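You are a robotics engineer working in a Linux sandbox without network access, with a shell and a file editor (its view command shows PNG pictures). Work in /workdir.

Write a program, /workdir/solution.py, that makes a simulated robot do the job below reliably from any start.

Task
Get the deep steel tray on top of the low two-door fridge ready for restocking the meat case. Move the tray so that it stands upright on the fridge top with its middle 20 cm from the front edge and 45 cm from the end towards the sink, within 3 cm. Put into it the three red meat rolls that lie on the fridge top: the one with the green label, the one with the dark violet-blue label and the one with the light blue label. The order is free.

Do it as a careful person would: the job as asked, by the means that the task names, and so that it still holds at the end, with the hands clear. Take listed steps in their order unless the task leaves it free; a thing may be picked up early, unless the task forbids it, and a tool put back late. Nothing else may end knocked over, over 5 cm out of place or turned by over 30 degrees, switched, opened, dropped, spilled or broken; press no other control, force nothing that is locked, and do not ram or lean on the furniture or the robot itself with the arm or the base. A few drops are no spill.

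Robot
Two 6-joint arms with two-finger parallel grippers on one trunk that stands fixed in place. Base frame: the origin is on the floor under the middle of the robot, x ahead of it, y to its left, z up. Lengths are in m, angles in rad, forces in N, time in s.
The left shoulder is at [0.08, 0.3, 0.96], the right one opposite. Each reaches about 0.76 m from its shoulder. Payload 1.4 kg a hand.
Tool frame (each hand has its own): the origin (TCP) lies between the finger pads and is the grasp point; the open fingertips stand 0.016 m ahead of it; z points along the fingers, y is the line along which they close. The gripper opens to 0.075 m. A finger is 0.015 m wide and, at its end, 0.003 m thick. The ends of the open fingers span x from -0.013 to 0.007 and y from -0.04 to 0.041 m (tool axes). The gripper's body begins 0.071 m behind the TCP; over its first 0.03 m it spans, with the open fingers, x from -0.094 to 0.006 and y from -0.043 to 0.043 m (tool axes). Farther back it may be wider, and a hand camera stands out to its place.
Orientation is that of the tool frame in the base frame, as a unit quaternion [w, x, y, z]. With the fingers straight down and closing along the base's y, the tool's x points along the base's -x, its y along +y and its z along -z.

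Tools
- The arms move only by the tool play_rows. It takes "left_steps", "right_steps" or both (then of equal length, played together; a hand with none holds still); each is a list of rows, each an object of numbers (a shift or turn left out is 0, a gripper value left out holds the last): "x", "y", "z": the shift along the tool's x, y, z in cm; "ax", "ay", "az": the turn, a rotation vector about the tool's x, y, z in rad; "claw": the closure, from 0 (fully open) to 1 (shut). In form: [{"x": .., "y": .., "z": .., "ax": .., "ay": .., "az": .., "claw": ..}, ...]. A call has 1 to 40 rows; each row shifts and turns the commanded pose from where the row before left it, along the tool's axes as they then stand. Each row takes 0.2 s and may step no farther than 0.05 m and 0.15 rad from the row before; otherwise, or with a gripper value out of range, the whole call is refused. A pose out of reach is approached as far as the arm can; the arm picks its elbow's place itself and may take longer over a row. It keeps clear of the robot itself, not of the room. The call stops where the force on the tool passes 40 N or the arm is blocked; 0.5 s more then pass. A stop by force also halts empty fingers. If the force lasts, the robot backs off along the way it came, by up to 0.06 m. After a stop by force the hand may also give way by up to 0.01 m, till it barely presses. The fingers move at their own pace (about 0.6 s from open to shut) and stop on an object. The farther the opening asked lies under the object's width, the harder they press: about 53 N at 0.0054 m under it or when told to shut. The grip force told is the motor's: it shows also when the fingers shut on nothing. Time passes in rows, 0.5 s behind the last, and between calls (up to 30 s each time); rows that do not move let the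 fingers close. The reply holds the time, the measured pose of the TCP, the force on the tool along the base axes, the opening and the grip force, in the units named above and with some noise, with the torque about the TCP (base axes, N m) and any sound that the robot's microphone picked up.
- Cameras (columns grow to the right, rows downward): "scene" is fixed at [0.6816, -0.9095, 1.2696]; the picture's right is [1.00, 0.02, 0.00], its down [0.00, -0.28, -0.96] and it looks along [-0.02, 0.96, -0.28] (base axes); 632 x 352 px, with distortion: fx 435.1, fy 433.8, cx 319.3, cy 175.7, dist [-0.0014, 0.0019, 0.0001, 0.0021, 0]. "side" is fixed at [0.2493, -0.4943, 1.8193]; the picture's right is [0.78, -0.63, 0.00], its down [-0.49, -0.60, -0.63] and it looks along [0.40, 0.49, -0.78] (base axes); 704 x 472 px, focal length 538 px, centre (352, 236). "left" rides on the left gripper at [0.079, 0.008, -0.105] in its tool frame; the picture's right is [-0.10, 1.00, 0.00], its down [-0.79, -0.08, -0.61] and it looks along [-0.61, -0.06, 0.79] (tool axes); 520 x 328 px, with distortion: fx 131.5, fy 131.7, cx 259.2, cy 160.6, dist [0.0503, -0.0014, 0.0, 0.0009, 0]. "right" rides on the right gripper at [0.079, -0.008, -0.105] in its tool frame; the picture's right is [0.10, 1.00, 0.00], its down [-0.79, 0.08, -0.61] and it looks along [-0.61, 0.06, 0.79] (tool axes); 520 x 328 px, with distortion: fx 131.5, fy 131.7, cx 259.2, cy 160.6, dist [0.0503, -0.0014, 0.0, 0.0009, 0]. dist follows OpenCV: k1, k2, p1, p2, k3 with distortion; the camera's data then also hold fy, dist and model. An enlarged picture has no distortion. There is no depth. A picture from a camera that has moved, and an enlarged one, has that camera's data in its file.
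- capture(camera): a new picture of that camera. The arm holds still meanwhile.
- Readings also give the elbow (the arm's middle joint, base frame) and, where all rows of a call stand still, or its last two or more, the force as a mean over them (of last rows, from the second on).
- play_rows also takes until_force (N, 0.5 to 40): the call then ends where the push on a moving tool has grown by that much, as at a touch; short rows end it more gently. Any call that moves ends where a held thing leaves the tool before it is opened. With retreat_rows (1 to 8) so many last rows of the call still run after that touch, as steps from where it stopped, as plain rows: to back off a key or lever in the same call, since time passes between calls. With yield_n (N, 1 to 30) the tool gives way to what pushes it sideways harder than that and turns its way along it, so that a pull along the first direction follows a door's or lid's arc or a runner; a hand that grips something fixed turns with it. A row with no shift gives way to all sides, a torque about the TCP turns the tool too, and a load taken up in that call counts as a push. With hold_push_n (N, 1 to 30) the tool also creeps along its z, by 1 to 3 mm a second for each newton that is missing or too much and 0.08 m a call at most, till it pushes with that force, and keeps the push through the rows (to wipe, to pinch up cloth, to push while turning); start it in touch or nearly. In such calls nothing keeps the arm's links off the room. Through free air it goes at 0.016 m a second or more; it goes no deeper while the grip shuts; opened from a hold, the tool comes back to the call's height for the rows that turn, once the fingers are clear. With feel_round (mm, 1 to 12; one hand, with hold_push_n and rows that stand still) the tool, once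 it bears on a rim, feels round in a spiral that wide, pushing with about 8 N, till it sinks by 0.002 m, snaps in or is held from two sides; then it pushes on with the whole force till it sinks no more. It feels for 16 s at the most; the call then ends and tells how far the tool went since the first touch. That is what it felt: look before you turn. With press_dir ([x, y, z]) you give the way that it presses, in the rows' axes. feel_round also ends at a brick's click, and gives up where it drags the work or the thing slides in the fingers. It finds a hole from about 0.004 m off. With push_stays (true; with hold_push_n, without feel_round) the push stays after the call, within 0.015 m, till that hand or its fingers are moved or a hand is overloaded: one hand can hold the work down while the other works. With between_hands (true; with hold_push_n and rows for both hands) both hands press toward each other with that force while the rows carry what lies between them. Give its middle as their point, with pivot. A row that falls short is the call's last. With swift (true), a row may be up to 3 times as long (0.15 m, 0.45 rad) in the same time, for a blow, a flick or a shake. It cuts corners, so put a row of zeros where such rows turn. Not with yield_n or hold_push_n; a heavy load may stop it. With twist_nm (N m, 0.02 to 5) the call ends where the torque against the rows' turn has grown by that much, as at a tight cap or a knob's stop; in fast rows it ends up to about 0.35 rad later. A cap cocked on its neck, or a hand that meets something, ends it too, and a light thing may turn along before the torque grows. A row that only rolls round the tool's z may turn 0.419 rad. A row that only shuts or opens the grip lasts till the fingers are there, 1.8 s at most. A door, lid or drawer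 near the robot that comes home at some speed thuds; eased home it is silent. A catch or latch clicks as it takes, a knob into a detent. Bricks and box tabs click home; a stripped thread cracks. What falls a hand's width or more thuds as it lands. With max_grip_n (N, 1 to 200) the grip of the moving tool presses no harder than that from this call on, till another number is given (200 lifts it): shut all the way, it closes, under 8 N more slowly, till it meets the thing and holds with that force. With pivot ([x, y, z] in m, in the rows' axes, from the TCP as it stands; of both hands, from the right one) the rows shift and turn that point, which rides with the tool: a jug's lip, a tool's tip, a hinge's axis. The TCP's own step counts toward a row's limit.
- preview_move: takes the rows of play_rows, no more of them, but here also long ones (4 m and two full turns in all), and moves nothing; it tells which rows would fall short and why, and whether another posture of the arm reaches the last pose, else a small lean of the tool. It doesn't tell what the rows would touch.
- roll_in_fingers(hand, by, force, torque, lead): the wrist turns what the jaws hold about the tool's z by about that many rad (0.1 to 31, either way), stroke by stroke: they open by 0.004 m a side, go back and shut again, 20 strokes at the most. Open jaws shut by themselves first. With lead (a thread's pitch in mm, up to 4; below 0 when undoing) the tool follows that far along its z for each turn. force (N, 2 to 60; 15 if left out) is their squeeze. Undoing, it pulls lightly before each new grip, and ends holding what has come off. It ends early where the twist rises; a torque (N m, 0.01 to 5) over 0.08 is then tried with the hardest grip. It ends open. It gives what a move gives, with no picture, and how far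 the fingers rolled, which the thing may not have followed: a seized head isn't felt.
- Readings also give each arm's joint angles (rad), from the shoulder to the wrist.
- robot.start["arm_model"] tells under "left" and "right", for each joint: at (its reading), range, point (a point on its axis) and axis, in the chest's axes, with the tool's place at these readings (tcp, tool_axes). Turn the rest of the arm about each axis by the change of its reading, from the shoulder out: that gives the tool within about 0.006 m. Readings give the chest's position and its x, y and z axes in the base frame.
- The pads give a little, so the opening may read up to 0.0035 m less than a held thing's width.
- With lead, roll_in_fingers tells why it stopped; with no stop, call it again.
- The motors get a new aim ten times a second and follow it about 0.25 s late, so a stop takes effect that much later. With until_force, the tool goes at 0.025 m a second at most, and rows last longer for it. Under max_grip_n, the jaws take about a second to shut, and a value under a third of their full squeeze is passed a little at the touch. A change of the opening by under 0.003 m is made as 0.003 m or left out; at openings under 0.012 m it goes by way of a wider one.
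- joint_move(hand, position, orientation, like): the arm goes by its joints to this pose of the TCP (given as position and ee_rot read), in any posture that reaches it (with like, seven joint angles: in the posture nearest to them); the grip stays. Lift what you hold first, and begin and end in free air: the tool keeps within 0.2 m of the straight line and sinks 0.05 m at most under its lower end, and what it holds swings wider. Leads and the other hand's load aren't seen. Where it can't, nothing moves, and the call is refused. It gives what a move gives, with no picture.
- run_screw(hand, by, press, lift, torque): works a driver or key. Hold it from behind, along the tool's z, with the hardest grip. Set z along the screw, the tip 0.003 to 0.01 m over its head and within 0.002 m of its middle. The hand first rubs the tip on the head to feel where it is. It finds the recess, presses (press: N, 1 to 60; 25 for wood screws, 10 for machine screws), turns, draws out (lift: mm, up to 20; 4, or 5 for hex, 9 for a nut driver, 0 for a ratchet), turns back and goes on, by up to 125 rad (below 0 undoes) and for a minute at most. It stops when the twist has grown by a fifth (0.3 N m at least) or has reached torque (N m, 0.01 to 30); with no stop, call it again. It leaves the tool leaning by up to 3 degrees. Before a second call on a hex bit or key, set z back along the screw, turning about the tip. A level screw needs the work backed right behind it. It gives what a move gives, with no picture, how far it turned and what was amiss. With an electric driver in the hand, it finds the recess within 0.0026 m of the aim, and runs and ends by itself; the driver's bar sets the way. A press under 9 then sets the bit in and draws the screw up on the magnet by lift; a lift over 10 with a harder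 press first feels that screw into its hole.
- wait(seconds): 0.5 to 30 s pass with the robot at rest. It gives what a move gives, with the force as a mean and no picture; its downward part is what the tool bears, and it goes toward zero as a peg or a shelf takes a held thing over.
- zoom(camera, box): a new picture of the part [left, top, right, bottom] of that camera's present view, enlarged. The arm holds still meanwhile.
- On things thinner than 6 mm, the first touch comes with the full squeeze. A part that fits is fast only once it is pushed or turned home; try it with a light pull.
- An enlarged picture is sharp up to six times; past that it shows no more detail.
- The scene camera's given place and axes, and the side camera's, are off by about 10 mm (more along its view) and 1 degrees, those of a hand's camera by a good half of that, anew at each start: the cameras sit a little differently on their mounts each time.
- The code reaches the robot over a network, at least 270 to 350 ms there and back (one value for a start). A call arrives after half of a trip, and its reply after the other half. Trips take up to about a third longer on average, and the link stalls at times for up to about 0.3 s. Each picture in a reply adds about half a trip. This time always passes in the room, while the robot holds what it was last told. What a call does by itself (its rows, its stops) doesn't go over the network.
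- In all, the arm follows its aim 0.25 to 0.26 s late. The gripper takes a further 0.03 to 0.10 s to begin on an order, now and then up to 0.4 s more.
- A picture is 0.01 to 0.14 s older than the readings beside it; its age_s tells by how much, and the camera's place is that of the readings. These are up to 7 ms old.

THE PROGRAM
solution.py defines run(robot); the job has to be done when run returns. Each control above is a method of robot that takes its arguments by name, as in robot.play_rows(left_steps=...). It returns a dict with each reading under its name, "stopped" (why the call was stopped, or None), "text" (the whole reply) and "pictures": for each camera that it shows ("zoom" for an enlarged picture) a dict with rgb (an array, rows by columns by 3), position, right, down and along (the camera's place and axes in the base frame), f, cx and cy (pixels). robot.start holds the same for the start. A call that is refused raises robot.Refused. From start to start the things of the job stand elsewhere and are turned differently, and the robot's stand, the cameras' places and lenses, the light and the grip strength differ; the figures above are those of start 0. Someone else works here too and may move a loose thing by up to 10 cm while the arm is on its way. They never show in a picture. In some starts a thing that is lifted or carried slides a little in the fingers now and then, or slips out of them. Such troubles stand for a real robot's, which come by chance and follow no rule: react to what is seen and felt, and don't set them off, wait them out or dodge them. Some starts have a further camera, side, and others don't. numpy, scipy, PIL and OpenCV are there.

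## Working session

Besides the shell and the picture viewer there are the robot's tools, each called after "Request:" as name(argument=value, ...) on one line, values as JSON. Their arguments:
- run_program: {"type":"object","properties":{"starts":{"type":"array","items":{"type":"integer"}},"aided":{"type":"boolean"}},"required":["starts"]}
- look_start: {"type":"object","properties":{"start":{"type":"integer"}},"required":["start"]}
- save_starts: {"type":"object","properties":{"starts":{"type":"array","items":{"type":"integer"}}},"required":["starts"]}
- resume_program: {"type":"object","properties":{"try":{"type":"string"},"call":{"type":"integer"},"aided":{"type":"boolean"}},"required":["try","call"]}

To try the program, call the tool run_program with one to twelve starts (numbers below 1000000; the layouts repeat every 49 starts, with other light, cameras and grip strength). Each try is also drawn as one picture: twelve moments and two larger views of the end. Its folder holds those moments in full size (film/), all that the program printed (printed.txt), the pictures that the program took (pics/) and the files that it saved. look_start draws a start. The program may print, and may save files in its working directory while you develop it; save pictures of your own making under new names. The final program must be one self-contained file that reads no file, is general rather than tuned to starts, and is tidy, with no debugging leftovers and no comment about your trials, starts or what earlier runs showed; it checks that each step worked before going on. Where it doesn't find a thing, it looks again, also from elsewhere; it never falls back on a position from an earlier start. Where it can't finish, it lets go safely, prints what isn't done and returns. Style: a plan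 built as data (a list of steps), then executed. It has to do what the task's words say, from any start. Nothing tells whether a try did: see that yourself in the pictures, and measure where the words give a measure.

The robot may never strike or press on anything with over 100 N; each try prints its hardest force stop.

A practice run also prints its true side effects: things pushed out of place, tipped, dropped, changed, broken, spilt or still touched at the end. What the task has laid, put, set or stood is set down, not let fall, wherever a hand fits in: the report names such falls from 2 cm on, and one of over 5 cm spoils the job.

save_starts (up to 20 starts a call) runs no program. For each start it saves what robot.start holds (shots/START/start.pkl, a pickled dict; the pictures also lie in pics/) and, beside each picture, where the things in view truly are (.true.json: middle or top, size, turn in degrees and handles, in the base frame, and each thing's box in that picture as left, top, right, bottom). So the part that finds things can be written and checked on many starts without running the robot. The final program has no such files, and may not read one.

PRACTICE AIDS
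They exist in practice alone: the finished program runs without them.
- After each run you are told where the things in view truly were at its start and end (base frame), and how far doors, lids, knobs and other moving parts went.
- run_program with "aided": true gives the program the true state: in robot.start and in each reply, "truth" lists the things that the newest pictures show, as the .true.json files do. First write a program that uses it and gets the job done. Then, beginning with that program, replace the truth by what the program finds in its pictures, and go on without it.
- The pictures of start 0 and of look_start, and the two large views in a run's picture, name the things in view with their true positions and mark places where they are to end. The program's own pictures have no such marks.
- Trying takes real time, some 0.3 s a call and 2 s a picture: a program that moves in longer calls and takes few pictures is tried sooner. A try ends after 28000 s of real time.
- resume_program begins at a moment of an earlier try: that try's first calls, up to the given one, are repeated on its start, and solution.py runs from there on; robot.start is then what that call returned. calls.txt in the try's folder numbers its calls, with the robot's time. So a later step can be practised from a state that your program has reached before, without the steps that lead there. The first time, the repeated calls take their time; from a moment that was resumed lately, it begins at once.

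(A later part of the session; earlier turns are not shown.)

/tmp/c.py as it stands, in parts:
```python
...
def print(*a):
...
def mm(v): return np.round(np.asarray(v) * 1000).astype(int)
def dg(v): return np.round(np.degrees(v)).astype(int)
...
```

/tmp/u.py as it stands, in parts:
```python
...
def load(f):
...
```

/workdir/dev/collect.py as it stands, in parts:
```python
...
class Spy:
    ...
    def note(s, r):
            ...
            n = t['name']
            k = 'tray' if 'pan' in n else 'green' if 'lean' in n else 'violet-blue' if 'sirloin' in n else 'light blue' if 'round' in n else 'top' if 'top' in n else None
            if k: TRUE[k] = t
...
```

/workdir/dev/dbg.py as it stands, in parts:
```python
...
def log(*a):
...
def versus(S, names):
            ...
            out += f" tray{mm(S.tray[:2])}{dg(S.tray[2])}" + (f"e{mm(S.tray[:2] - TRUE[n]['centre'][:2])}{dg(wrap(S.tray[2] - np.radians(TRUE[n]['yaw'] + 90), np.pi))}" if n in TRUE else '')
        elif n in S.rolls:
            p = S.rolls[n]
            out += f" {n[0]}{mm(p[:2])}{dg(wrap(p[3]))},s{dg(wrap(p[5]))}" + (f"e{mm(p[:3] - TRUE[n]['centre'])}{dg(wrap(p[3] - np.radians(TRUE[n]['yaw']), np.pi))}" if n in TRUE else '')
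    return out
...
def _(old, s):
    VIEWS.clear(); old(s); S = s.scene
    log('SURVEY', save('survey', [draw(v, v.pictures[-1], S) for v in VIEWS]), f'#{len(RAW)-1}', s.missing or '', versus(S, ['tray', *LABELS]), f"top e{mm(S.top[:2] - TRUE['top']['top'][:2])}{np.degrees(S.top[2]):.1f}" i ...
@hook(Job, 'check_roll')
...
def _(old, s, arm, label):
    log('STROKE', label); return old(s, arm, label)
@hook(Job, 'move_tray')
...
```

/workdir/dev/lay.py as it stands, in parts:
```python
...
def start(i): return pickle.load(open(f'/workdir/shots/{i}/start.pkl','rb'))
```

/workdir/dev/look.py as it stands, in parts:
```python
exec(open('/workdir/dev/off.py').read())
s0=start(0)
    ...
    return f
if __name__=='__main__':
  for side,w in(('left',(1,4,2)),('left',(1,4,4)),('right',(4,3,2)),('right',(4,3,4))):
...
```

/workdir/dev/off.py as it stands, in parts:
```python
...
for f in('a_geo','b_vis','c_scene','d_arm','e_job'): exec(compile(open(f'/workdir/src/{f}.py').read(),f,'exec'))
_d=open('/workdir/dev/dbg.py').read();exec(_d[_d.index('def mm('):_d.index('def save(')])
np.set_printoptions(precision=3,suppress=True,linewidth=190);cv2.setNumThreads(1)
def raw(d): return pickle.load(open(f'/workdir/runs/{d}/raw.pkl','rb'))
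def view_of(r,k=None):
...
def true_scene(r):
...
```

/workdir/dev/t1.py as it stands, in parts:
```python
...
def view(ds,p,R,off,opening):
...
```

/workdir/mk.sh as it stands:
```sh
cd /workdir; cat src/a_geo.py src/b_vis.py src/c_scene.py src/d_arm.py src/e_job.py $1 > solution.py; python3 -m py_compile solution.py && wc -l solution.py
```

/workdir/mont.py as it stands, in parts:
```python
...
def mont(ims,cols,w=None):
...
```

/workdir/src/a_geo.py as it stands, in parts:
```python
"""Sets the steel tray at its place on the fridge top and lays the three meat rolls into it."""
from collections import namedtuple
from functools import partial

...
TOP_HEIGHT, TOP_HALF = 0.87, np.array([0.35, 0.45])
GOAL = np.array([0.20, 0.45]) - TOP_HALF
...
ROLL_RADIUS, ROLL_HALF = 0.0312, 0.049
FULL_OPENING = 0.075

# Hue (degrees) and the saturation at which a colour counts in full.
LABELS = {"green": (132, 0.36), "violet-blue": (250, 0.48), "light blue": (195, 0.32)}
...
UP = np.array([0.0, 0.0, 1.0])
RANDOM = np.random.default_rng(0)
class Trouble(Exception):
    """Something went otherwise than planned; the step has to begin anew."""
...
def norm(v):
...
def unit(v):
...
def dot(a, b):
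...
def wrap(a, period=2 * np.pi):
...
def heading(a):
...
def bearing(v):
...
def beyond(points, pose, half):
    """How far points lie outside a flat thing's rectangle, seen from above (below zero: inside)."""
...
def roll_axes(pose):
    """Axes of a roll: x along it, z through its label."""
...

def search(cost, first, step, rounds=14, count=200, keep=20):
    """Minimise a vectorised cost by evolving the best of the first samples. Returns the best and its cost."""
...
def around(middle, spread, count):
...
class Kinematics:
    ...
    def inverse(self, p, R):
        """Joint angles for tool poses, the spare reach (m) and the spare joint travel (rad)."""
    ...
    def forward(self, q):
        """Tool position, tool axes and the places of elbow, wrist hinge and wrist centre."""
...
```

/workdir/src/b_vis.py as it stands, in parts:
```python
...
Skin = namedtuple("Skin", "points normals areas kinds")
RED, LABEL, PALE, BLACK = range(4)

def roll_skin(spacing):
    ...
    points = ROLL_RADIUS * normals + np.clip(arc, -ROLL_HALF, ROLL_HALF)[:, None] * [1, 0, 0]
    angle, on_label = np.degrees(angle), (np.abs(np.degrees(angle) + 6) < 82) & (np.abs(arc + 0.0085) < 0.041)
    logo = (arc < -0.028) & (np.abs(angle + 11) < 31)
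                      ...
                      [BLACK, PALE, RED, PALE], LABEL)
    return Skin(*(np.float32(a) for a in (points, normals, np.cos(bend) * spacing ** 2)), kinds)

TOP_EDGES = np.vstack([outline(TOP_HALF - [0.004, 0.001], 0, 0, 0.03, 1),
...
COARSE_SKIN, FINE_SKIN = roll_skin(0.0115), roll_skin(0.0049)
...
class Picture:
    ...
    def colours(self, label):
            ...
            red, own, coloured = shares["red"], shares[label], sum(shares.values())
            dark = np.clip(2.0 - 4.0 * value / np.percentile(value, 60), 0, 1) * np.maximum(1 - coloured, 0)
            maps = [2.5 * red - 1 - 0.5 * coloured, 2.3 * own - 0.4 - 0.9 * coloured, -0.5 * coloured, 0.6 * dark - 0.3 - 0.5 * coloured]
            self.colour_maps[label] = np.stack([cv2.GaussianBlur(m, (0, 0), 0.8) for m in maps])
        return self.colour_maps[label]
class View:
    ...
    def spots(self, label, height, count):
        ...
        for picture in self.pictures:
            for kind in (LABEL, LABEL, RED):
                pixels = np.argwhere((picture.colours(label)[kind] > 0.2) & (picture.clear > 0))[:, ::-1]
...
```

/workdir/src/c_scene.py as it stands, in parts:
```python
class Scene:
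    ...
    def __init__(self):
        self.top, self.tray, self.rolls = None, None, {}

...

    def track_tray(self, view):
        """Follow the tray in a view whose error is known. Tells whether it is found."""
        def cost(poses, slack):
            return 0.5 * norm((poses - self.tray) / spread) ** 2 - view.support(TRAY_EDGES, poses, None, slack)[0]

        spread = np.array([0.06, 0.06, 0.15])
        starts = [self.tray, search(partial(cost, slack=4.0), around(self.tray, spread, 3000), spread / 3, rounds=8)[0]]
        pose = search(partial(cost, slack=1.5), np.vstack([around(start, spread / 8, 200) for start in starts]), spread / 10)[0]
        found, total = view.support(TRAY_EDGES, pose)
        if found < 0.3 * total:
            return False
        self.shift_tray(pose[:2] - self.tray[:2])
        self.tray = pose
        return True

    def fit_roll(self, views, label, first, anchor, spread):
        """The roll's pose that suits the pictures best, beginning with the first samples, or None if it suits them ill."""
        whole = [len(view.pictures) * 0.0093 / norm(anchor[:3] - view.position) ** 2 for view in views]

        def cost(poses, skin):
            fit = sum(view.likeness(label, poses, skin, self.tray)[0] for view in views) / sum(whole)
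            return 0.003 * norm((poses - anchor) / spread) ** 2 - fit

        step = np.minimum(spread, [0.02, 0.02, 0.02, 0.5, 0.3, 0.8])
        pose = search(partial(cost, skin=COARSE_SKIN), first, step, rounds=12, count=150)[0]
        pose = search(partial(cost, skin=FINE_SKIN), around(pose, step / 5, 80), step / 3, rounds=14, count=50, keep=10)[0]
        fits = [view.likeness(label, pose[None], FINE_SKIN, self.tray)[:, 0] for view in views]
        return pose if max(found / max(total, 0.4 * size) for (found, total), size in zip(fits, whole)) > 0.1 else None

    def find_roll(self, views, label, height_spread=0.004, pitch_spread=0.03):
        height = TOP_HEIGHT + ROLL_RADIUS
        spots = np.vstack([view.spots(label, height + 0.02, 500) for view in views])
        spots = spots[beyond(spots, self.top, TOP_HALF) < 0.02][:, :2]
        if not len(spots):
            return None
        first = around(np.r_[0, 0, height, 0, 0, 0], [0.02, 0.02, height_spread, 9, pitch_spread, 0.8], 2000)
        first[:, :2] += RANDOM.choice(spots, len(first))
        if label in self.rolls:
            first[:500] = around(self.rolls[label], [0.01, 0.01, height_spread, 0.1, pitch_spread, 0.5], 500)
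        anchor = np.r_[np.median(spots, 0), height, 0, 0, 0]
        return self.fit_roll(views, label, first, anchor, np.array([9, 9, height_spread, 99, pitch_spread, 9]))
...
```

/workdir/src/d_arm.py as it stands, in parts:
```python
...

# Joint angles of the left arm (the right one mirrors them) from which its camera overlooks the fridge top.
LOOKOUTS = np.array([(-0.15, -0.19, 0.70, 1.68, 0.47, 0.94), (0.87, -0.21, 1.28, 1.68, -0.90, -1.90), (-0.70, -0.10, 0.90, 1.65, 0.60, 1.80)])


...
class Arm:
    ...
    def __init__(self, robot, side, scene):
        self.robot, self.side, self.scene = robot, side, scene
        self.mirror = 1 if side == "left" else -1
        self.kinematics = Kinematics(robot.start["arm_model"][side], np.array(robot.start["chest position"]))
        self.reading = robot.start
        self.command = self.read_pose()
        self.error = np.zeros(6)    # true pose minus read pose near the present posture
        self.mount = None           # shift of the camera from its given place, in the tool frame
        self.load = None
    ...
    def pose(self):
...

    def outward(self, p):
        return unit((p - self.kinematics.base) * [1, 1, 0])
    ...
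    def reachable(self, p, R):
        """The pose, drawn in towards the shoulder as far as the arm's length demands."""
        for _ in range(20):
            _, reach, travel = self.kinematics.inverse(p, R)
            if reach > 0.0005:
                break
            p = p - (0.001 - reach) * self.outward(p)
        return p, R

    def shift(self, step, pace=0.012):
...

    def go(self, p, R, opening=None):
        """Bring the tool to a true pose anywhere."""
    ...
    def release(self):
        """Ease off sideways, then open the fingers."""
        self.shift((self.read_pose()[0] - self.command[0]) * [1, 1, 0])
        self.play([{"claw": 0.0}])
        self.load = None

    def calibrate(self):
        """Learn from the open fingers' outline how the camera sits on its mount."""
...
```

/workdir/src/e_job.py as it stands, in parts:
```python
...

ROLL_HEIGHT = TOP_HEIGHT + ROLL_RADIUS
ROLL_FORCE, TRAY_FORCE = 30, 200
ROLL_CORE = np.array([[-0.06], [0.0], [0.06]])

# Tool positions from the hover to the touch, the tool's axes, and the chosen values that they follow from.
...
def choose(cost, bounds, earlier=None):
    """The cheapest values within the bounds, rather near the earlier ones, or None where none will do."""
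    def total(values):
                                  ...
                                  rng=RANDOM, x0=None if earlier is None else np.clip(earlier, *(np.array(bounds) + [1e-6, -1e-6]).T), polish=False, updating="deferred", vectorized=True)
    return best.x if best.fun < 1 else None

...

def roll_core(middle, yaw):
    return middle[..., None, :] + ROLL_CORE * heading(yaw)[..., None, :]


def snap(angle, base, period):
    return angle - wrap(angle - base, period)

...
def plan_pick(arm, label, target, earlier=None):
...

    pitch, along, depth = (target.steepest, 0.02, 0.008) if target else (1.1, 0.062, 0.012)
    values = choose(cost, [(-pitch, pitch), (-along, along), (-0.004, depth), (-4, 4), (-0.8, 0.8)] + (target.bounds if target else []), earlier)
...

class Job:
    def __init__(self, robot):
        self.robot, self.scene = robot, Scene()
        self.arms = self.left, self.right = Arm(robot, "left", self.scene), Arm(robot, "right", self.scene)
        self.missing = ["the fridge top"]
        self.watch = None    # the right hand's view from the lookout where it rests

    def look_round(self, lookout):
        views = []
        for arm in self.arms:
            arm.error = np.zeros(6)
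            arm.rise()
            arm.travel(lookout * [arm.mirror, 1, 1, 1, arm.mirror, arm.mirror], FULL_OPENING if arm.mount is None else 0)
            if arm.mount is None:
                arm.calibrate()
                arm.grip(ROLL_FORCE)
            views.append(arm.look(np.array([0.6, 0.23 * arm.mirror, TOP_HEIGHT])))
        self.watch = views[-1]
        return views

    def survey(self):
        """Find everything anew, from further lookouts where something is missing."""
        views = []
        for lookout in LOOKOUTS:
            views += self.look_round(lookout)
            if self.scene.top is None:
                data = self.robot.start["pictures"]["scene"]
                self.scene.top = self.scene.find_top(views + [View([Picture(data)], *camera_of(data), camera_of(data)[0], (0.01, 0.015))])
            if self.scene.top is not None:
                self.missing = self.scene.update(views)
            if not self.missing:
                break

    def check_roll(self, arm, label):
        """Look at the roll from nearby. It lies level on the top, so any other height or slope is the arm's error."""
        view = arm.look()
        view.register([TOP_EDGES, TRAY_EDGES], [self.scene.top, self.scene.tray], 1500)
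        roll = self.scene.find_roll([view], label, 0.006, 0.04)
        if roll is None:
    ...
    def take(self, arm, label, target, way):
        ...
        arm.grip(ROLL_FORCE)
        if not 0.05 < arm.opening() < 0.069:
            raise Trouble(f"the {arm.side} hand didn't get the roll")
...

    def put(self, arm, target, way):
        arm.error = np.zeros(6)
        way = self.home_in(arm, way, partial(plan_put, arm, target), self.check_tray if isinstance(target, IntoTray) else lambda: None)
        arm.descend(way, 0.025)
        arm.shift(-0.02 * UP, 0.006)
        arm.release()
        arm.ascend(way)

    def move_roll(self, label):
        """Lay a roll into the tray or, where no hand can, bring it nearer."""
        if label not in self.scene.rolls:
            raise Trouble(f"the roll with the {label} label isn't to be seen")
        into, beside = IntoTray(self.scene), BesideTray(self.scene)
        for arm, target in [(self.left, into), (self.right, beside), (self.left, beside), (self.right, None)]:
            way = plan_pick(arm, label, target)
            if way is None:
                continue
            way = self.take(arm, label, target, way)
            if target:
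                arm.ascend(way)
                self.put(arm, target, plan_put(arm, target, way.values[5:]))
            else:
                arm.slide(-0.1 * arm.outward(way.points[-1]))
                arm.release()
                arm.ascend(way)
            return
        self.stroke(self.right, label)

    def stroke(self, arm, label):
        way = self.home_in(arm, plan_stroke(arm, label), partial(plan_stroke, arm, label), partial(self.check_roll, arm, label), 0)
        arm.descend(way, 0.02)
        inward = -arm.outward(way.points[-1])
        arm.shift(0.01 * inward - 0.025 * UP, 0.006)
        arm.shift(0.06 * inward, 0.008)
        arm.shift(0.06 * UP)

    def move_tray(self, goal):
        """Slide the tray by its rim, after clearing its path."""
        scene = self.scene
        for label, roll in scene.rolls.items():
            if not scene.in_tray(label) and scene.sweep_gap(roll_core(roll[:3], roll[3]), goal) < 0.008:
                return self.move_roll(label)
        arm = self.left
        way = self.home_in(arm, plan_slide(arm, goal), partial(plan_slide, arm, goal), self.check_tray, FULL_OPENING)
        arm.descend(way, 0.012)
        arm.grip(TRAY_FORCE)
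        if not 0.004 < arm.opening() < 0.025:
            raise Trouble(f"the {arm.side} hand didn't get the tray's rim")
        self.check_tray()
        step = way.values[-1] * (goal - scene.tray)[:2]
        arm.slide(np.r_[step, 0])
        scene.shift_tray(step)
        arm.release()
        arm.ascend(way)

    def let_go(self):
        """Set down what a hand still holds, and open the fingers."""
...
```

View /tmp/m.png

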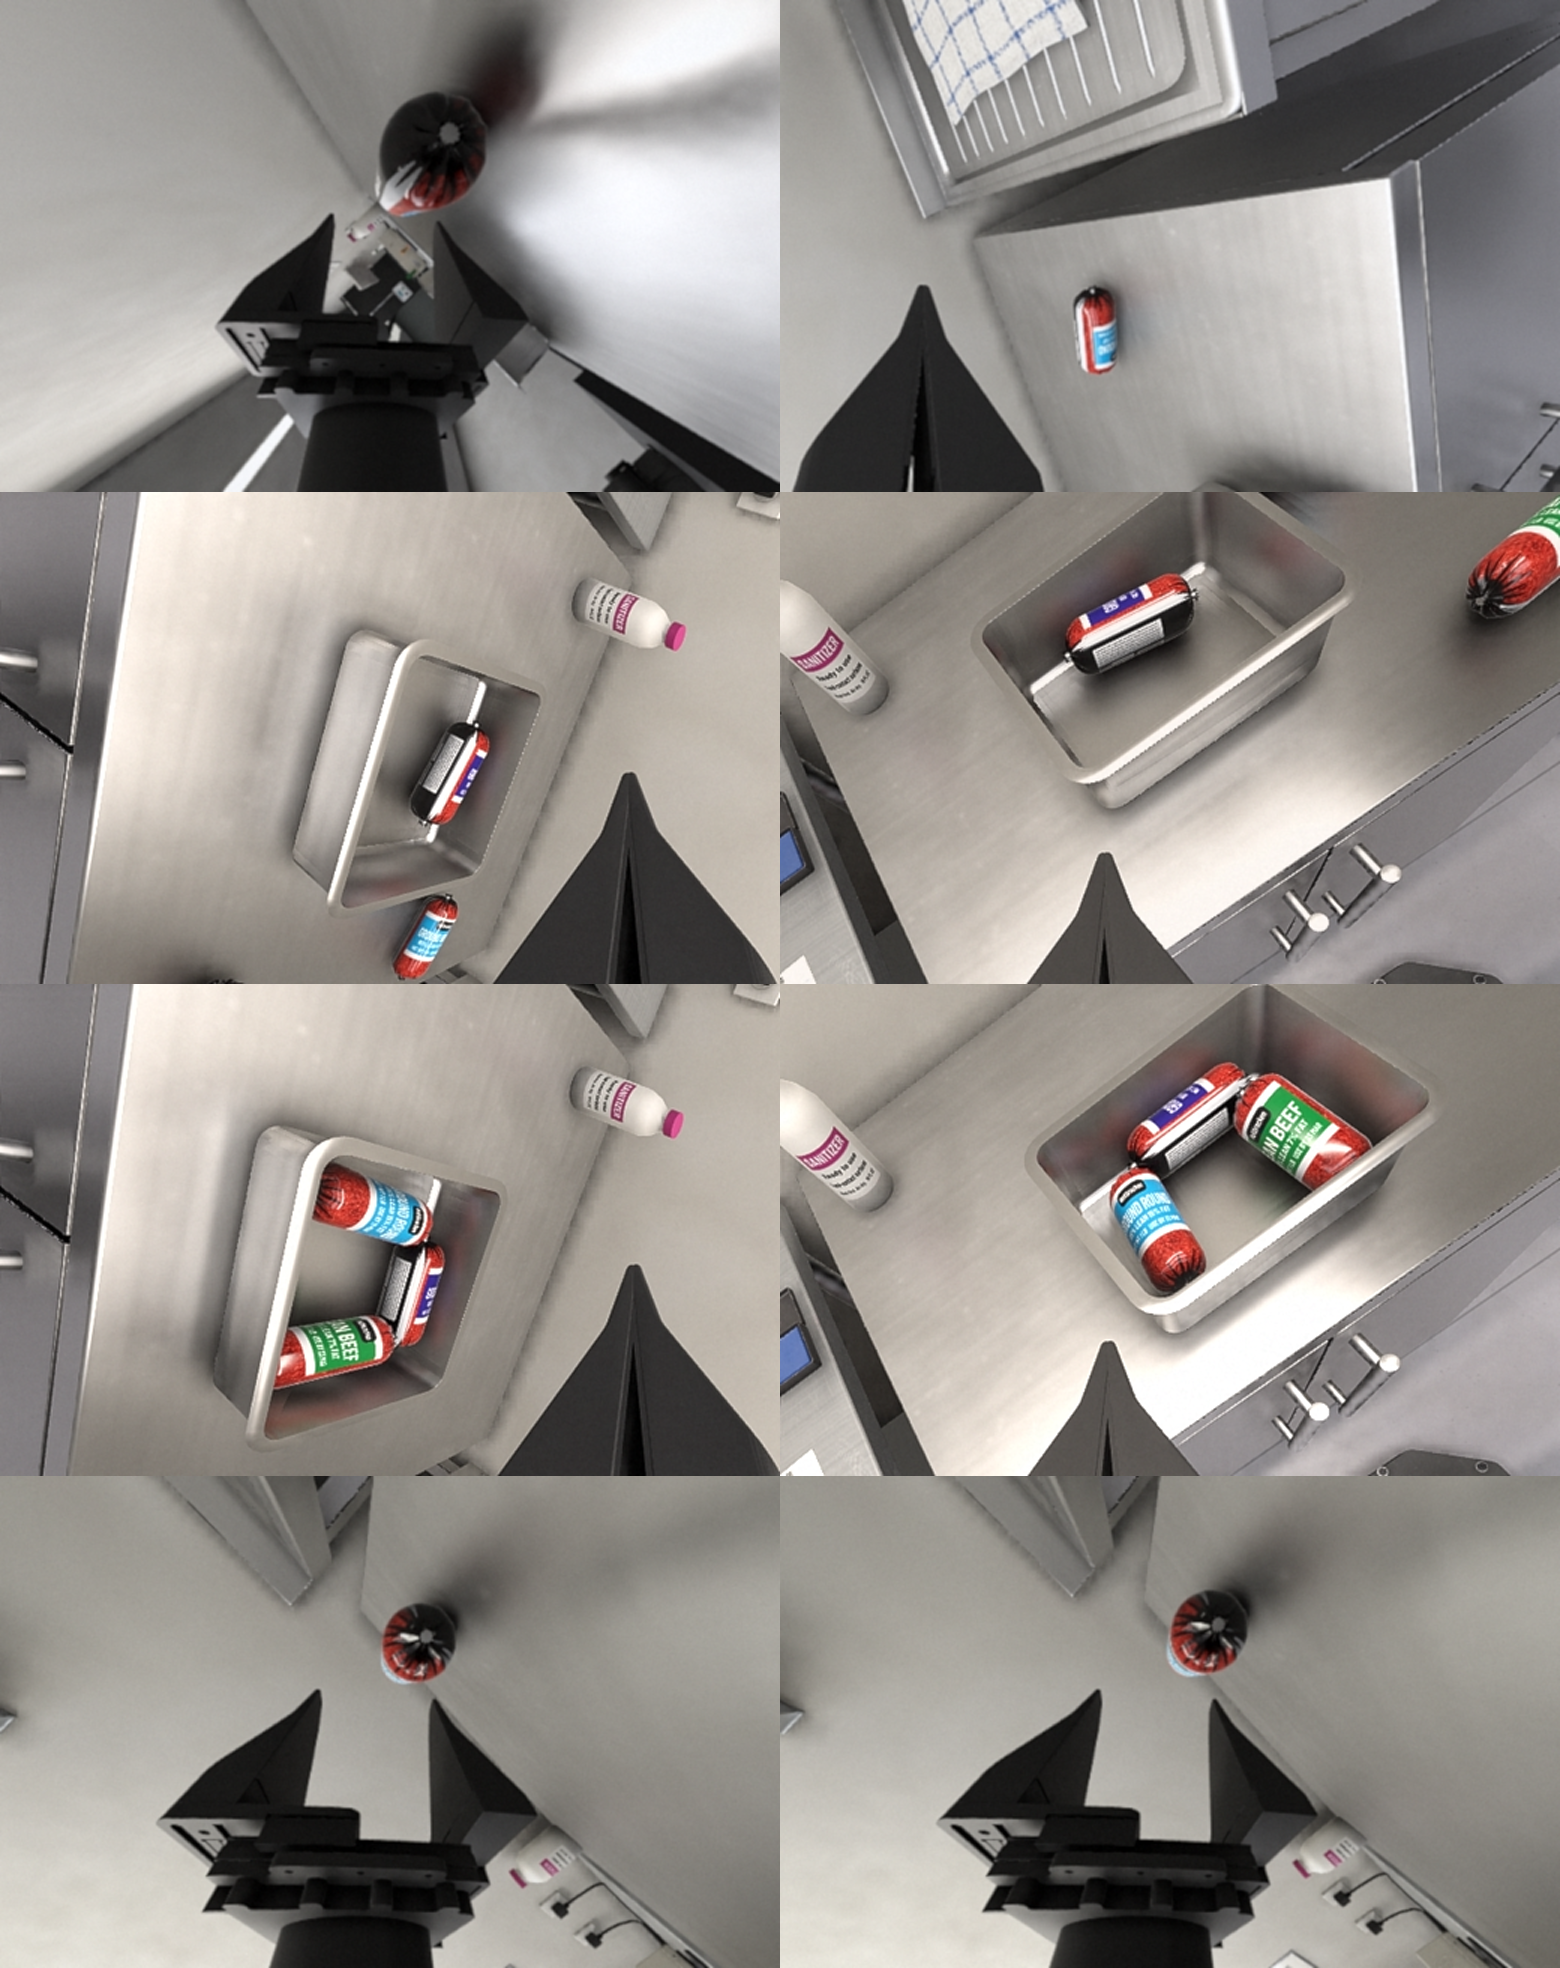

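```bash
cd /workdir && export OMP_NUM_THREADS=1 OPENBLAS_NUM_THREADS=1 && cat > dev/unwrap.py <<'E'
exec(open('/workdir/dev/off.py').read())
def unwrap(v,pic,pose):
    arc,ang=np.meshgrid(np.linspace(-.098,.098,197),np.radians(np.arange(-180,180,1.5)))
    bend=np.sign(arc)*np.maximum(np.abs(arc)-ROLL_HALF,0)/ROLL_RADIUS
    n=np.stack([np.sin(bend),np.cos(bend)*np.sin(ang),np.cos(bend)*np.cos(ang)],-1)
    P=ROLL_RADIUS*n+np.clip(arc,-ROLL_HALF,ROLL_HALF)[...,None]*[1,0,0]
    A=roll_axes(pose);W=P@A.T+pose[:3];vis=dot(unit(v.camera()[0]-W),n@A.T)>.1
    u=pic.pixels(v.seen(W.reshape(-1,3))).reshape(*arc.shape,2).astype(np.float32)
    im=cv2.remap(pic.rgb[:,:,::-1].copy(),u[...,0],u[...,1],cv2.INTER_CUBIC);im[~vis]=(255,200,255)
    im=cv2.resize(im,None,fx=2,fy=2)
    for a in range(-180,180,30): cv2.putText(im,str(a),(0,int((a+180)/1.5*2)+4),0,.35,(0,128,0))
    for a in range(-80,81,20): cv2.putText(im,str(a),((a+98)*2-8,478),0,.35,(0,128,0))
    return im
if __name__=='__main__':
  ims=[]
  for d,k,l in[('013_start26',8,'violet-blue'),('013_start26',6,'violet-blue'),('013_start26',102,'light blue'),('013_start26',109,'light blue'),('013_start26',115,'light blue'),('013_start0',6,'violet-blue'),('013_start0',11,'green'),('013_start26',100,'light blue')]:
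    r=raw(d)[k];S=true_scene(r);v=view_of(r);v.register([TOP_EDGES,TRAY_EDGES],[S.top,S.tray])
    a=S.rolls[l];first=around(a,[.01,.01,.005,.05,.02,3],2000);first[::2,3]+=np.pi
    def cost(p): return -v.likeness(l,p,FINE_SKIN,S.tray)[0]*norm(a[:3]-v.position)**2/.0093/len(v.pictures)+.003*norm((p[:,:3]-a[:3])/.005)**2+.003*(p[:,4]/.03)**2
    p,c=search(cost,first,np.array([.005,.005,.005,.05,.02,.3]));print(d,k,mm(p[:3]-a[:3]),dg(p[3:]),c)
    ims.append(unwrap(v,v.pictures[-1],p))
  cv2.imwrite('/tmp/m.png',mont(ims,4))
E
python3 dev/unwrap.py
```

```text
013_start26 8 [1 2 0] [-103    0  -75] -0.06041053159456215
013_start26 6 [2 3 1] [-105    0  -77] -0.035603864494427304
013_start26 102 [4 1 1] [-104    0  113] -0.14487868016407046
013_start26 109 [ 2  2 -2] [-138    0   50] -0.4328338041025426
013_start26 115 [-3  1  1] [-136    0   63] -0.5738415389291762
013_start0 6 [ 1 -5  4] [103   0 -14] -0.35687988320048236
013_start0 11 [ 1 -3 -3] [-54  -1  10] -0.3099466669234716
013_start26 100 [-1  2  2] [-108   -1   56] -0.6436712091770315
```

View /tmp/m.png

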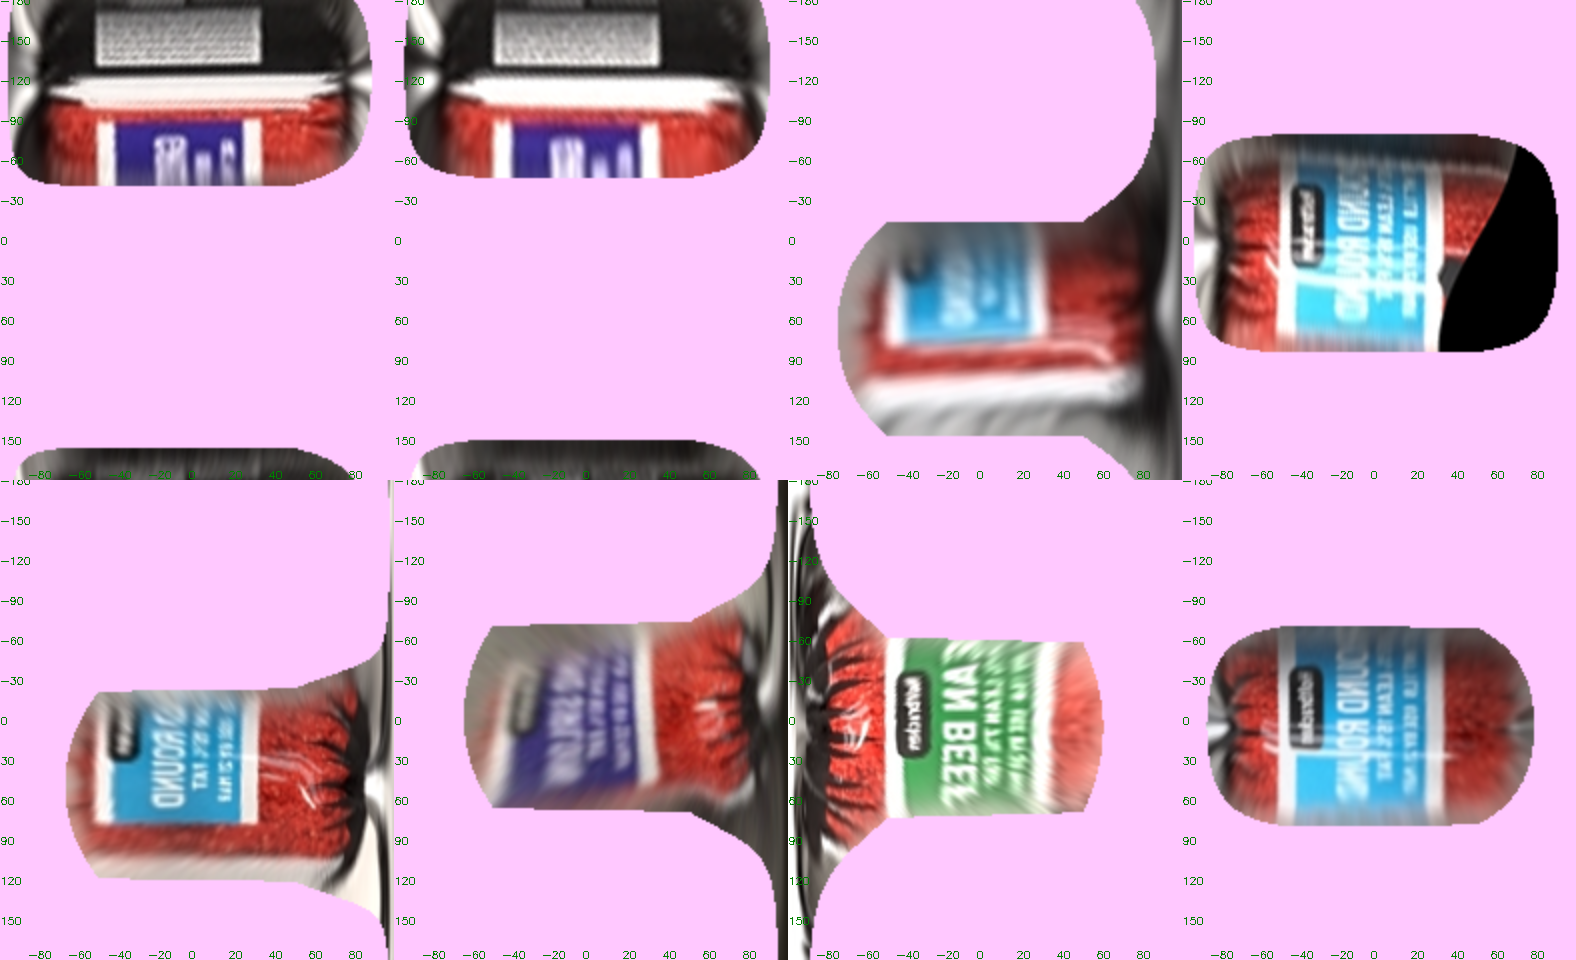

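```bash
cd /workdir && cp -r src src_013 && python3 - <<'E'
import re
def sub(f,a,b):
    s=open(f).read(); assert s.count(a)==1,(f,a,s.count(a)); open(f,'w').write(s.replace(a,b))
f='src/d_arm.py'
sub(f,'''# Joint angles of the left arm (the right one mirrors them) from which its camera overlooks the fridge top.
LOOKOUTS = np.array([(-0.15, -0.19, 0.70, 1.68, 0.47, 0.94), (0.87, -0.21, 1.28, 1.68, -0.90, -1.90), (-0.70, -0.10, 0.90, 1.65, 0.60, 1.80)])
''','''# Joint angles from which a hand's camera overlooks the fridge top. The arm rests at the first.
LOOKOUTS = {"left": np.array([(-1.13, -0.54, 1.53, 1.66, 0.92, 1.94), (1.04, -0.47, 1.73, 1.66, -1.06, -1.94)]),
            "right": np.array([(-0.98, -0.47, 1.68, 1.66, 1.06, 1.94), (1.25, -0.64, 1.58, 1.66, -0.85, -1.94)])}
''')
sub(f,'''        self.mirror = 1 if side == "left" else -1
''','')
sub(f,'''        self.command = self.read_pose()
        self.error = np.zeros(6) ''','''        self.command = self.read_pose()
        self.stopped = False        # after a stop, the commanded pose is only roughly known
        self.error = np.zeros(6) ''')
sub(f,'''    def outward(self, p):''','''    def holds_roll(self):
        return 0.05 < self.opening() < 0.069

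    def outward(self, p):''')
sub(f,'''                self.command = self.read_pose()
                raise''','''                self.command, self.stopped = self.read_pose(), True
                raise''')
sub(f,'''        """The pose, drawn in towards the shoulder as far as the arm's length demands."""
        for _ in range(20):
            _, reach, travel = self.kinematics.inverse(p, R)
            if reach > 0.0005:
                break
            p = p - (0.001 - reach) * self.outward(p)
        return p, R
''','''        """The pose, drawn in and tilted as far as the arm's length and the ends of its joints demand."""
        for _ in range(20):
            q, reach, travel = self.kinematics.inverse(p, R)
            if reach < 0.0005:
                p = p - (0.001 - reach) * self.outward(p)
            elif travel < 0.03:
                R = self.kinematics.forward(np.clip(q, self.kinematics.low + 0.035, self.kinematics.high - 0.035))[1]
            else:
                break
        return p, R
''')
sub(f,'''    def go(self, p, R, opening=None):''','''    def park(self, lookout, opening):
        """Go up to a lookout."""
        self.error = np.zeros(6)
        self.rise()
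        self.travel(LOOKOUTS[self.side][lookout], opening)
        if self.stopped:
            p, R = self.command
            self.reading = self.robot.joint_move(hand=self.side, position=p.tolist(), orientation=np.roll(Rotation.from_matrix(R).as_quat(), 1).tolist(),
                                                 like=self.reading[f"{self.side}_joint angles"])
            self.stopped = False

    def go(self, p, R, opening=None):''')

f='src/b_vis.py'
sub(f,'''RED, LABEL, PALE, BLACK = range(4)''','''RED, LABEL, WHITE, BLACK, STREAKED, PLAIN = range(6)''')
s=open(f).read()
a=s.index('    angle, on_label =');b=s.index('    return Skin(')
s=s[:a]+'''    angle, from_band = np.degrees(angle), np.abs(arc + 0.0085)
    on_label, on_logo = (np.abs(angle + 6) < 82) & (from_band < 0.041), (arc < -0.028) & (np.abs(angle + 11) < 31)
    regions = [(np.abs(arc) > 0.081, BLACK), ((np.abs(angle) > 128) & (from_band < 0.044), PLAIN), (np.abs(angle) > 124, BLACK),
               (np.abs(arc) > 0.07, STREAKED), (np.abs(angle) > 101, WHITE), (~on_label, RED), (from_band > 0.0325, WHITE), (on_logo, PLAIN)]
    kinds = np.select(*zip(*regions), LABEL)
'''+s[b:]
a=s.index('            dark = np.clip');b=s.index('            self.colour_maps[label] = np.stack')
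s=s[:a]+'''            value, grey = value / np.percentile(value, 60), np.maximum(1 - coloured, 0)
            dark, bright = np.clip(2.2 - 5 * value, 0, 1) * grey, np.clip(3 * value - 2.4, 0, 1) * grey
            maps = [2.5 * red - 1 - 0.5 * coloured + 0.5 * dark, 2.3 * own - 0.4 - 0.9 * coloured + 0.3 * bright, 0.6 * bright - 0.2 - 0.3 * coloured - 0.5 * dark,
                    1.2 * dark - 0.4 - 0.4 * coloured, 1.2 * (red + dark) - 0.4 - 0.4 * (coloured - red), -0.5 * coloured]
'''+s[b:]
s=s.replace("for kind in (LABEL, LABEL, RED):","for kind in (LABEL, LABEL, RED, STREAKED):")
open(f,'w').write(s)

f='src/c_scene.py'
s=open(f).read()
a=s.index('    def track_tray(')
s=s[:a]+'''    def track_tray(self, view):
        """Follow the tray in a view whose error is known. It counts as moved only where another place fits clearly better."""
        def cost(poses, slack):
            return 0.5 * norm((poses - self.tray) / spread) ** 2 - view.support(TRAY_EDGES, poses, None, slack)[0]

        spread = np.array([0.06, 0.06, 0.15])
        elsewhere = search(partial(cost, slack=4.0), around(self.tray, spread, 3000), spread / 3, rounds=8)[0]
        near, far = (search(partial(cost, slack=1.5), around(start, spread / 10, 200), spread / 15) for start in (self.tray, elsewhere))
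        pose = far[0] if far[1] < 1.2 * near[1] else near[0]
        found, total = view.support(TRAY_EDGES, pose)
        if found < 0.3 * total:
            return False
        self.shift_tray(pose[:2] - self.tray[:2])
        self.tray = pose
        return True

    def find_roll(self, views, label, least, height_spread=0.004, pitch_spread=0.03):
        """The pose of a roll on the top that suits the pictures best, or None if it suits them less than the least."""
        def cost(poses, skin):
            fit = sum(view.likeness(label, poses, skin, self.tray)[0] for view in views) / sum(whole)
            overlap = -self.clearance(roll_core(poses[:, :3], poses[:, 3]), ROLL_RADIUS - 0.02, ("top", "tray", label))
            return 0.003 * (((poses[:, 2] - ROLL_HEIGHT) / height_spread) ** 2 + (poses[:, 4] / pitch_spread) ** 2) + 10 * np.maximum(overlap, 0) - fit

        spots = np.vstack([view.spots(label, ROLL_HEIGHT + 0.02, 500) for view in views])
        spots = spots[beyond(spots, self.top, TOP_HALF) < 0.02]
        if not len(spots):
            return None
        first = around(np.r_[0, 0, ROLL_HEIGHT, 0, 0, 0], [0.02, 0.02, height_spread, 9, pitch_spread, 1.3], 2400)
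        first[:, :2] += RANDOM.choice(spots, len(first))[:, :2]
        if label in self.last_seen:
            first[:800] = around(self.last_seen[label], [0.015, 0.015, height_spread, 0.1, pitch_spread, 1.3], 800)
        whole = [len(view.pictures) * 0.0093 / norm(np.median(spots, 0) - view.position) ** 2 for view in views]
        step = np.array([0.02, 0.02, height_spread, 0.5, pitch_spread, 0.8])
        pose = search(partial(cost, skin=COARSE_SKIN), first, step, rounds=12, count=150)[0]
        pose = search(partial(cost, skin=FINE_SKIN), around(pose, step / 5, 80), step / 3, rounds=14, count=50, keep=10)[0]
        fits = [view.likeness(label, pose[None], FINE_SKIN, self.tray)[:, 0] for view in views]
        self.quality[label] = max(found / max(total, 0.25 * size) for (found, total), size in zip(fits, whole))
        return pose if self.quality[label] > least else None

    def update(self, views):
        """Find the tray and the rolls in the views, the plainest rolls first. Tells whether all are found."""
        views = [view for view in views if view.register([TOP_EDGES], [self.top]) > 0.3]
        tray = self.find_tray(views) if views else None
        if tray is None:
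            return False
        self.last_seen.update(self.rolls)
        self.tray, self.rolls = tray, {}
        for least in (0.3, 0.1):
            for label in LABELS:
                if label not in self.rolls and (pose := self.find_roll(views, label, least)) is not None:
                    self.rolls[label] = pose
        return len(self.rolls) == len(LABELS)
'''
s=s.replace("self.top, self.tray, self.rolls = None, None, {}","self.top, self.tray, self.rolls, self.last_seen, self.quality = None, None, {}, {}, {}")
open(f,'w').write(s)

f='src/a_geo.py'
sub(f,'''FULL_OPENING = 0.075
''','''ROLL_HEIGHT, ROLL_CORE = TOP_HEIGHT + ROLL_RADIUS, np.array([[-0.06], [0.0], [0.06]])
FULL_OPENING = 0.075
''')
sub(f,'''def search(cost''','''def roll_core(middle, yaw):
    """Points along the axis of a level roll."""
    return middle[..., None, :] + ROLL_CORE * heading(yaw)[..., None, :]


def search(cost''')
sub(f,"from collections import namedtuple\n","from collections import Counter, namedtuple\nfrom contextlib import suppress\nfrom dataclasses import dataclass\n")

f='src/e_job.py'
sub(f,'''ROLL_HEIGHT = TOP_HEIGHT + ROLL_RADIUS
ROLL_FORCE, TRAY_FORCE = 30, 200
ROLL_CORE = np.array([[-0.06], [0.0], [0.06]])
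''','''ROLL_FORCE, TRAY_FORCE = 200, 200
''')
sub(f,'''def roll_core(middle, yaw):
    return middle[..., None, :] + ROLL_CORE * heading(yaw)[..., None, :]


''','')
sub(f,'''    """The cheapest values within the bounds, rather near the earlier ones, or None where none will do."""''',
'''    """The cheapest values within the bounds, or None where none will do. A way once chosen is kept to, even if a little tight."""''')
sub(f,"return best.x if best.fun < 1 else None","return best.x if best.fun < (1 if earlier is None else 8) else None")
sub(f,"(target.steepest, 0.02, 0.008) if target","(target.steepest, 0.007, 0.008) if target")
s=open(f).read()
a=s.index('class Job:');b=s.index('    def check_roll(')
s=s[:a]+'''class Job:
    def __init__(self, robot):
        self.robot, self.scene = robot, Scene()
        self.arms = self.left, self.right = Arm(robot, "left", self.scene), Arm(robot, "right", self.scene)
        self.troubles = (Trouble, robot.Refused)
        self.failures = Counter()    # of each way to handle a roll, since the last success
        self.watch = None            # the right hand's view from the lookout where it rests

    def look_round(self, lookout):
        views = []
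        for arm in self.arms:
            with suppress(*self.troubles):
                arm.park(lookout, FULL_OPENING if arm.mount is None else 0)
            if arm.mount is None:
                arm.calibrate()
                arm.grip(ROLL_FORCE)
            views.append(arm.look(np.array([0.62, 0.1, TOP_HEIGHT]), 1.8))
        self.watch = views[-1]
        return views

    def survey(self):
        """Find everything anew, also from the other lookouts where something is missing."""
        scene = self.scene
        for lookouts in ([0], [1, 0]):
            views = [view for lookout in lookouts for view in self.look_round(lookout)]
            if scene.top is None:
                data = self.robot.start["pictures"]["scene"]
                scene.top = scene.find_top(views + [View([Picture(data)], *camera_of(data), camera_of(data)[0], (0.01, 0.015))])
            if scene.top is not None and scene.update(views):
                return

'''+s[b:]
s=s.replace("self.scene.find_roll([view], label, 0.006, 0.04)","self.scene.find_roll([view], label, 0.1, 0.006, 0.04)")
s=s.replace('''        view = arm.look()
        view.register(''','''        view = arm.look()
        self.scene.last_seen.update(self.scene.rolls)
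        view.register(''')
s=s.replace("if not 0.05 < arm.opening() < 0.069:","if not arm.holds_roll():")
a=s.index('    def put(');b=s.index('    def stroke(')
s=s[:a]+'''    def put(self, arm, target, way):
        arm.error = np.zeros(6)
        way = self.home_in(arm, way, partial(plan_put, arm, target), self.check_tray if isinstance(target, IntoTray) else lambda: None)
        if not arm.holds_roll():
            raise Trouble(f"the roll has slipped out of the {arm.side} hand")
        arm.descend(way, 0.025)
        arm.shift(-0.02 * UP, 0.006)
        middle, end = arm.load.points(*arm.pose())[1:]
        self.scene.rolls[arm.load.label] = np.r_[middle[:2], ROLL_HEIGHT, bearing(end - middle), 0, 0]
        arm.release()
        arm.ascend(way)

    def carry(self, arm, label, target):
        """Lift a roll and set it down at the target. Tells whether the arm has a way to."""
        if way := plan_pick(arm, label, target):
            way = self.take(arm, label, target, way)
            arm.ascend(way)
            self.put(arm, target, plan_put(arm, target, way.values[5:]))
        return bool(way)

    def drag(self, arm, label):
        """Pull a roll nearer by its end. Tells whether the arm has a way to."""
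        if way := plan_pick(arm, label, None):
            way = self.take(arm, label, None, way)
            arm.slide(-0.1 * arm.outward(way.points[-1]))
            arm.release()
            arm.ascend(way)
        return bool(way)

'''+s[b:]
a=s.index('    def stroke(');b=s.index('    def move_tray(')
s=s[:a]+'''    def stroke(self, arm, label):
        """Roll a roll nearer with the fingertips. Tells whether the arm has a way to."""
        if way := plan_stroke(arm, label):
            way = self.home_in(arm, way, partial(plan_stroke, arm, label), partial(self.check_roll, arm, label), 0)
            arm.descend(way, 0.02)
            inward = -arm.outward(way.points[-1])
            arm.shift(0.01 * inward - 0.025 * UP, 0.006)
            arm.shift(0.06 * inward, 0.008)
            arm.shift(0.06 * UP)
        return bool(way)

    def move_roll(self, label, into_tray=True):
        """Lay a roll into the tray or else bring it nearer, by the first means that is possible and hasn't failed twice."""
        if label not in self.scene.rolls:
            raise Trouble(f"the roll with the {label} label isn't to be seen")
        near, far = sorted(self.arms, key=lambda arm: norm(self.scene.rolls[label][:3] - arm.kinematics.base))
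        means = [partial(self.carry, self.left, label, IntoTray(self.scene)), partial(self.carry, near, label, BesideTray(self.scene)),
                 partial(self.carry, far, label, BesideTray(self.scene)), partial(self.drag, near, label), partial(self.stroke, near, label)]
        for k in sorted(range(0 if into_tray else 1, len(means)), key=lambda k: self.failures[label, k] // 2):
            self.failures[label, k] += 1
            if means[k]():
                return self.failures.clear()
        raise Trouble(f"no hand gets at the roll with the {label} label")

'''+s[b:]
s=s.replace("return self.move_roll(label)","return self.move_roll(label, into_tray=False)")
a=s.index('    def let_go(')
s=s[:a]+'''    def let_go(self, arm):
        """Set down what the hand still holds, and open the fingers."""
        if arm.load and arm.holds_roll():
            with suppress(*self.troubles):
                arm.rise()
                self.put(arm, BesideTray(self.scene), plan_put(arm, BesideTray(self.scene)))
        if arm.load and arm.holds_roll():
            with suppress(*self.troubles):
                arm.shift((ROLL_HEIGHT - 0.02 - arm.read_pose()[0][2]) * UP, 0.006)
        if arm.load or 0.003 < arm.opening() < 0.07:
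            with suppress(*self.troubles):
                arm.release()


@dataclass
class Step:
    aim: str
    done: object
    act: object
    tries: int

    def due(self):
        return self.tries > 0 and not self.done()


def make_plan(job):
    scene = job.scene

    def tray_at(spot, tolerance):
        return norm((scene.tray - spot)[:2]) < tolerance

    order = sorted(LABELS, key=lambda label: norm(scene.rolls[label][:2] - scene.loading_spot()[:2] + [0.2, 0.3]) if label in scene.rolls else 9)
    loading = [Step(f"putting the roll with the {label} label into the tray", partial(scene.in_tray, label), partial(job.move_roll, label), 14) for label in order]
    return [Step("bringing the tray within easy reach", lambda: tray_at(scene.loading_spot(), 0.035) or not any(map(Step.due, loading)),
                 partial(job.move_tray, scene.loading_spot()), 9),
            *loading,
            Step("setting the tray at its place", partial(tray_at, scene.spot(GOAL), 0.012), partial(job.move_tray, scene.spot(GOAL)), 9)]


def run(robot):
    job = Job(robot)
    job.survey()
    if job.scene.tray is None:
        return print("Nothing is done: the fridge top or the tray isn't to be seen.")
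    plan = make_plan(job)
    while step := next(filter(Step.due, plan), None):
        step.tries -= 1
        try:
            step.act()
        except job.troubles as trouble:
            print(f"While {step.aim}: {trouble}")
            for arm in job.arms:
                job.let_go(arm)
        job.survey()
    undone = [step.aim for step in plan if not step.done()]
    print("Not done: " + "; ".join(undone) if undone else "The tray is at its place with the three rolls in it.")
'''
open(f,'w').write(s)
f='src/d_arm.py'
sub(f,'''        """Ease off sideways, then open the fingers."""
        self.shift((self.read_pose()[0] - self.command[0]) * [1, 1, 0])
        self.play([{"claw": 0.0}])
        self.load = None
''','''        """Ease off sideways, then open the fingers."""
        with suppress(Trouble):
            self.shift((self.read_pose()[0] - self.command[0]) * [1, 1, 0])
        self.load = None
        self.play([{"claw": 0.0}])
''')
f='dev/dbg.py'
sub(f,"s.missing or '', versus","versus")
sub(f,'''out += f" {n[0]}{mm(p[:2])}{dg(wrap(p[3]))},s{dg(wrap(p[5]))}"''','''out += f" {n[0]}{mm(p[:2])}{dg(wrap(p[3]))},s{dg(wrap(p[5]))},q{S.quality.get(n, 0):.2f}"''')
sub(f,'''        elif n in S.rolls:''','''        elif n not in S.rolls: out += f' {n[0]} MISSING q{S.quality.get(n, 0):.2f}'
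        else:''')
sub(f,'''    log('STROKE', label); return old(s, arm, label)''','''    log('STROKE?', label); return old(s, arm, label)''')
E
sh mk.sh dev/dbg.py; grep -n "suppress\|dataclass" solution.py | head -20
```

```text
1281 solution.py
3:from contextlib import suppress
4:from dataclasses import dataclass
789:        with suppress(Trouble):
986:            with suppress(*self.troubles):
1120:            with suppress(*self.troubles):
1124:            with suppress(*self.troubles):
1127:            with suppress(*self.troubles):
1131:@dataclass
1176:np.set_printoptions(precision=1, suppress=True, linewidth=200)
```

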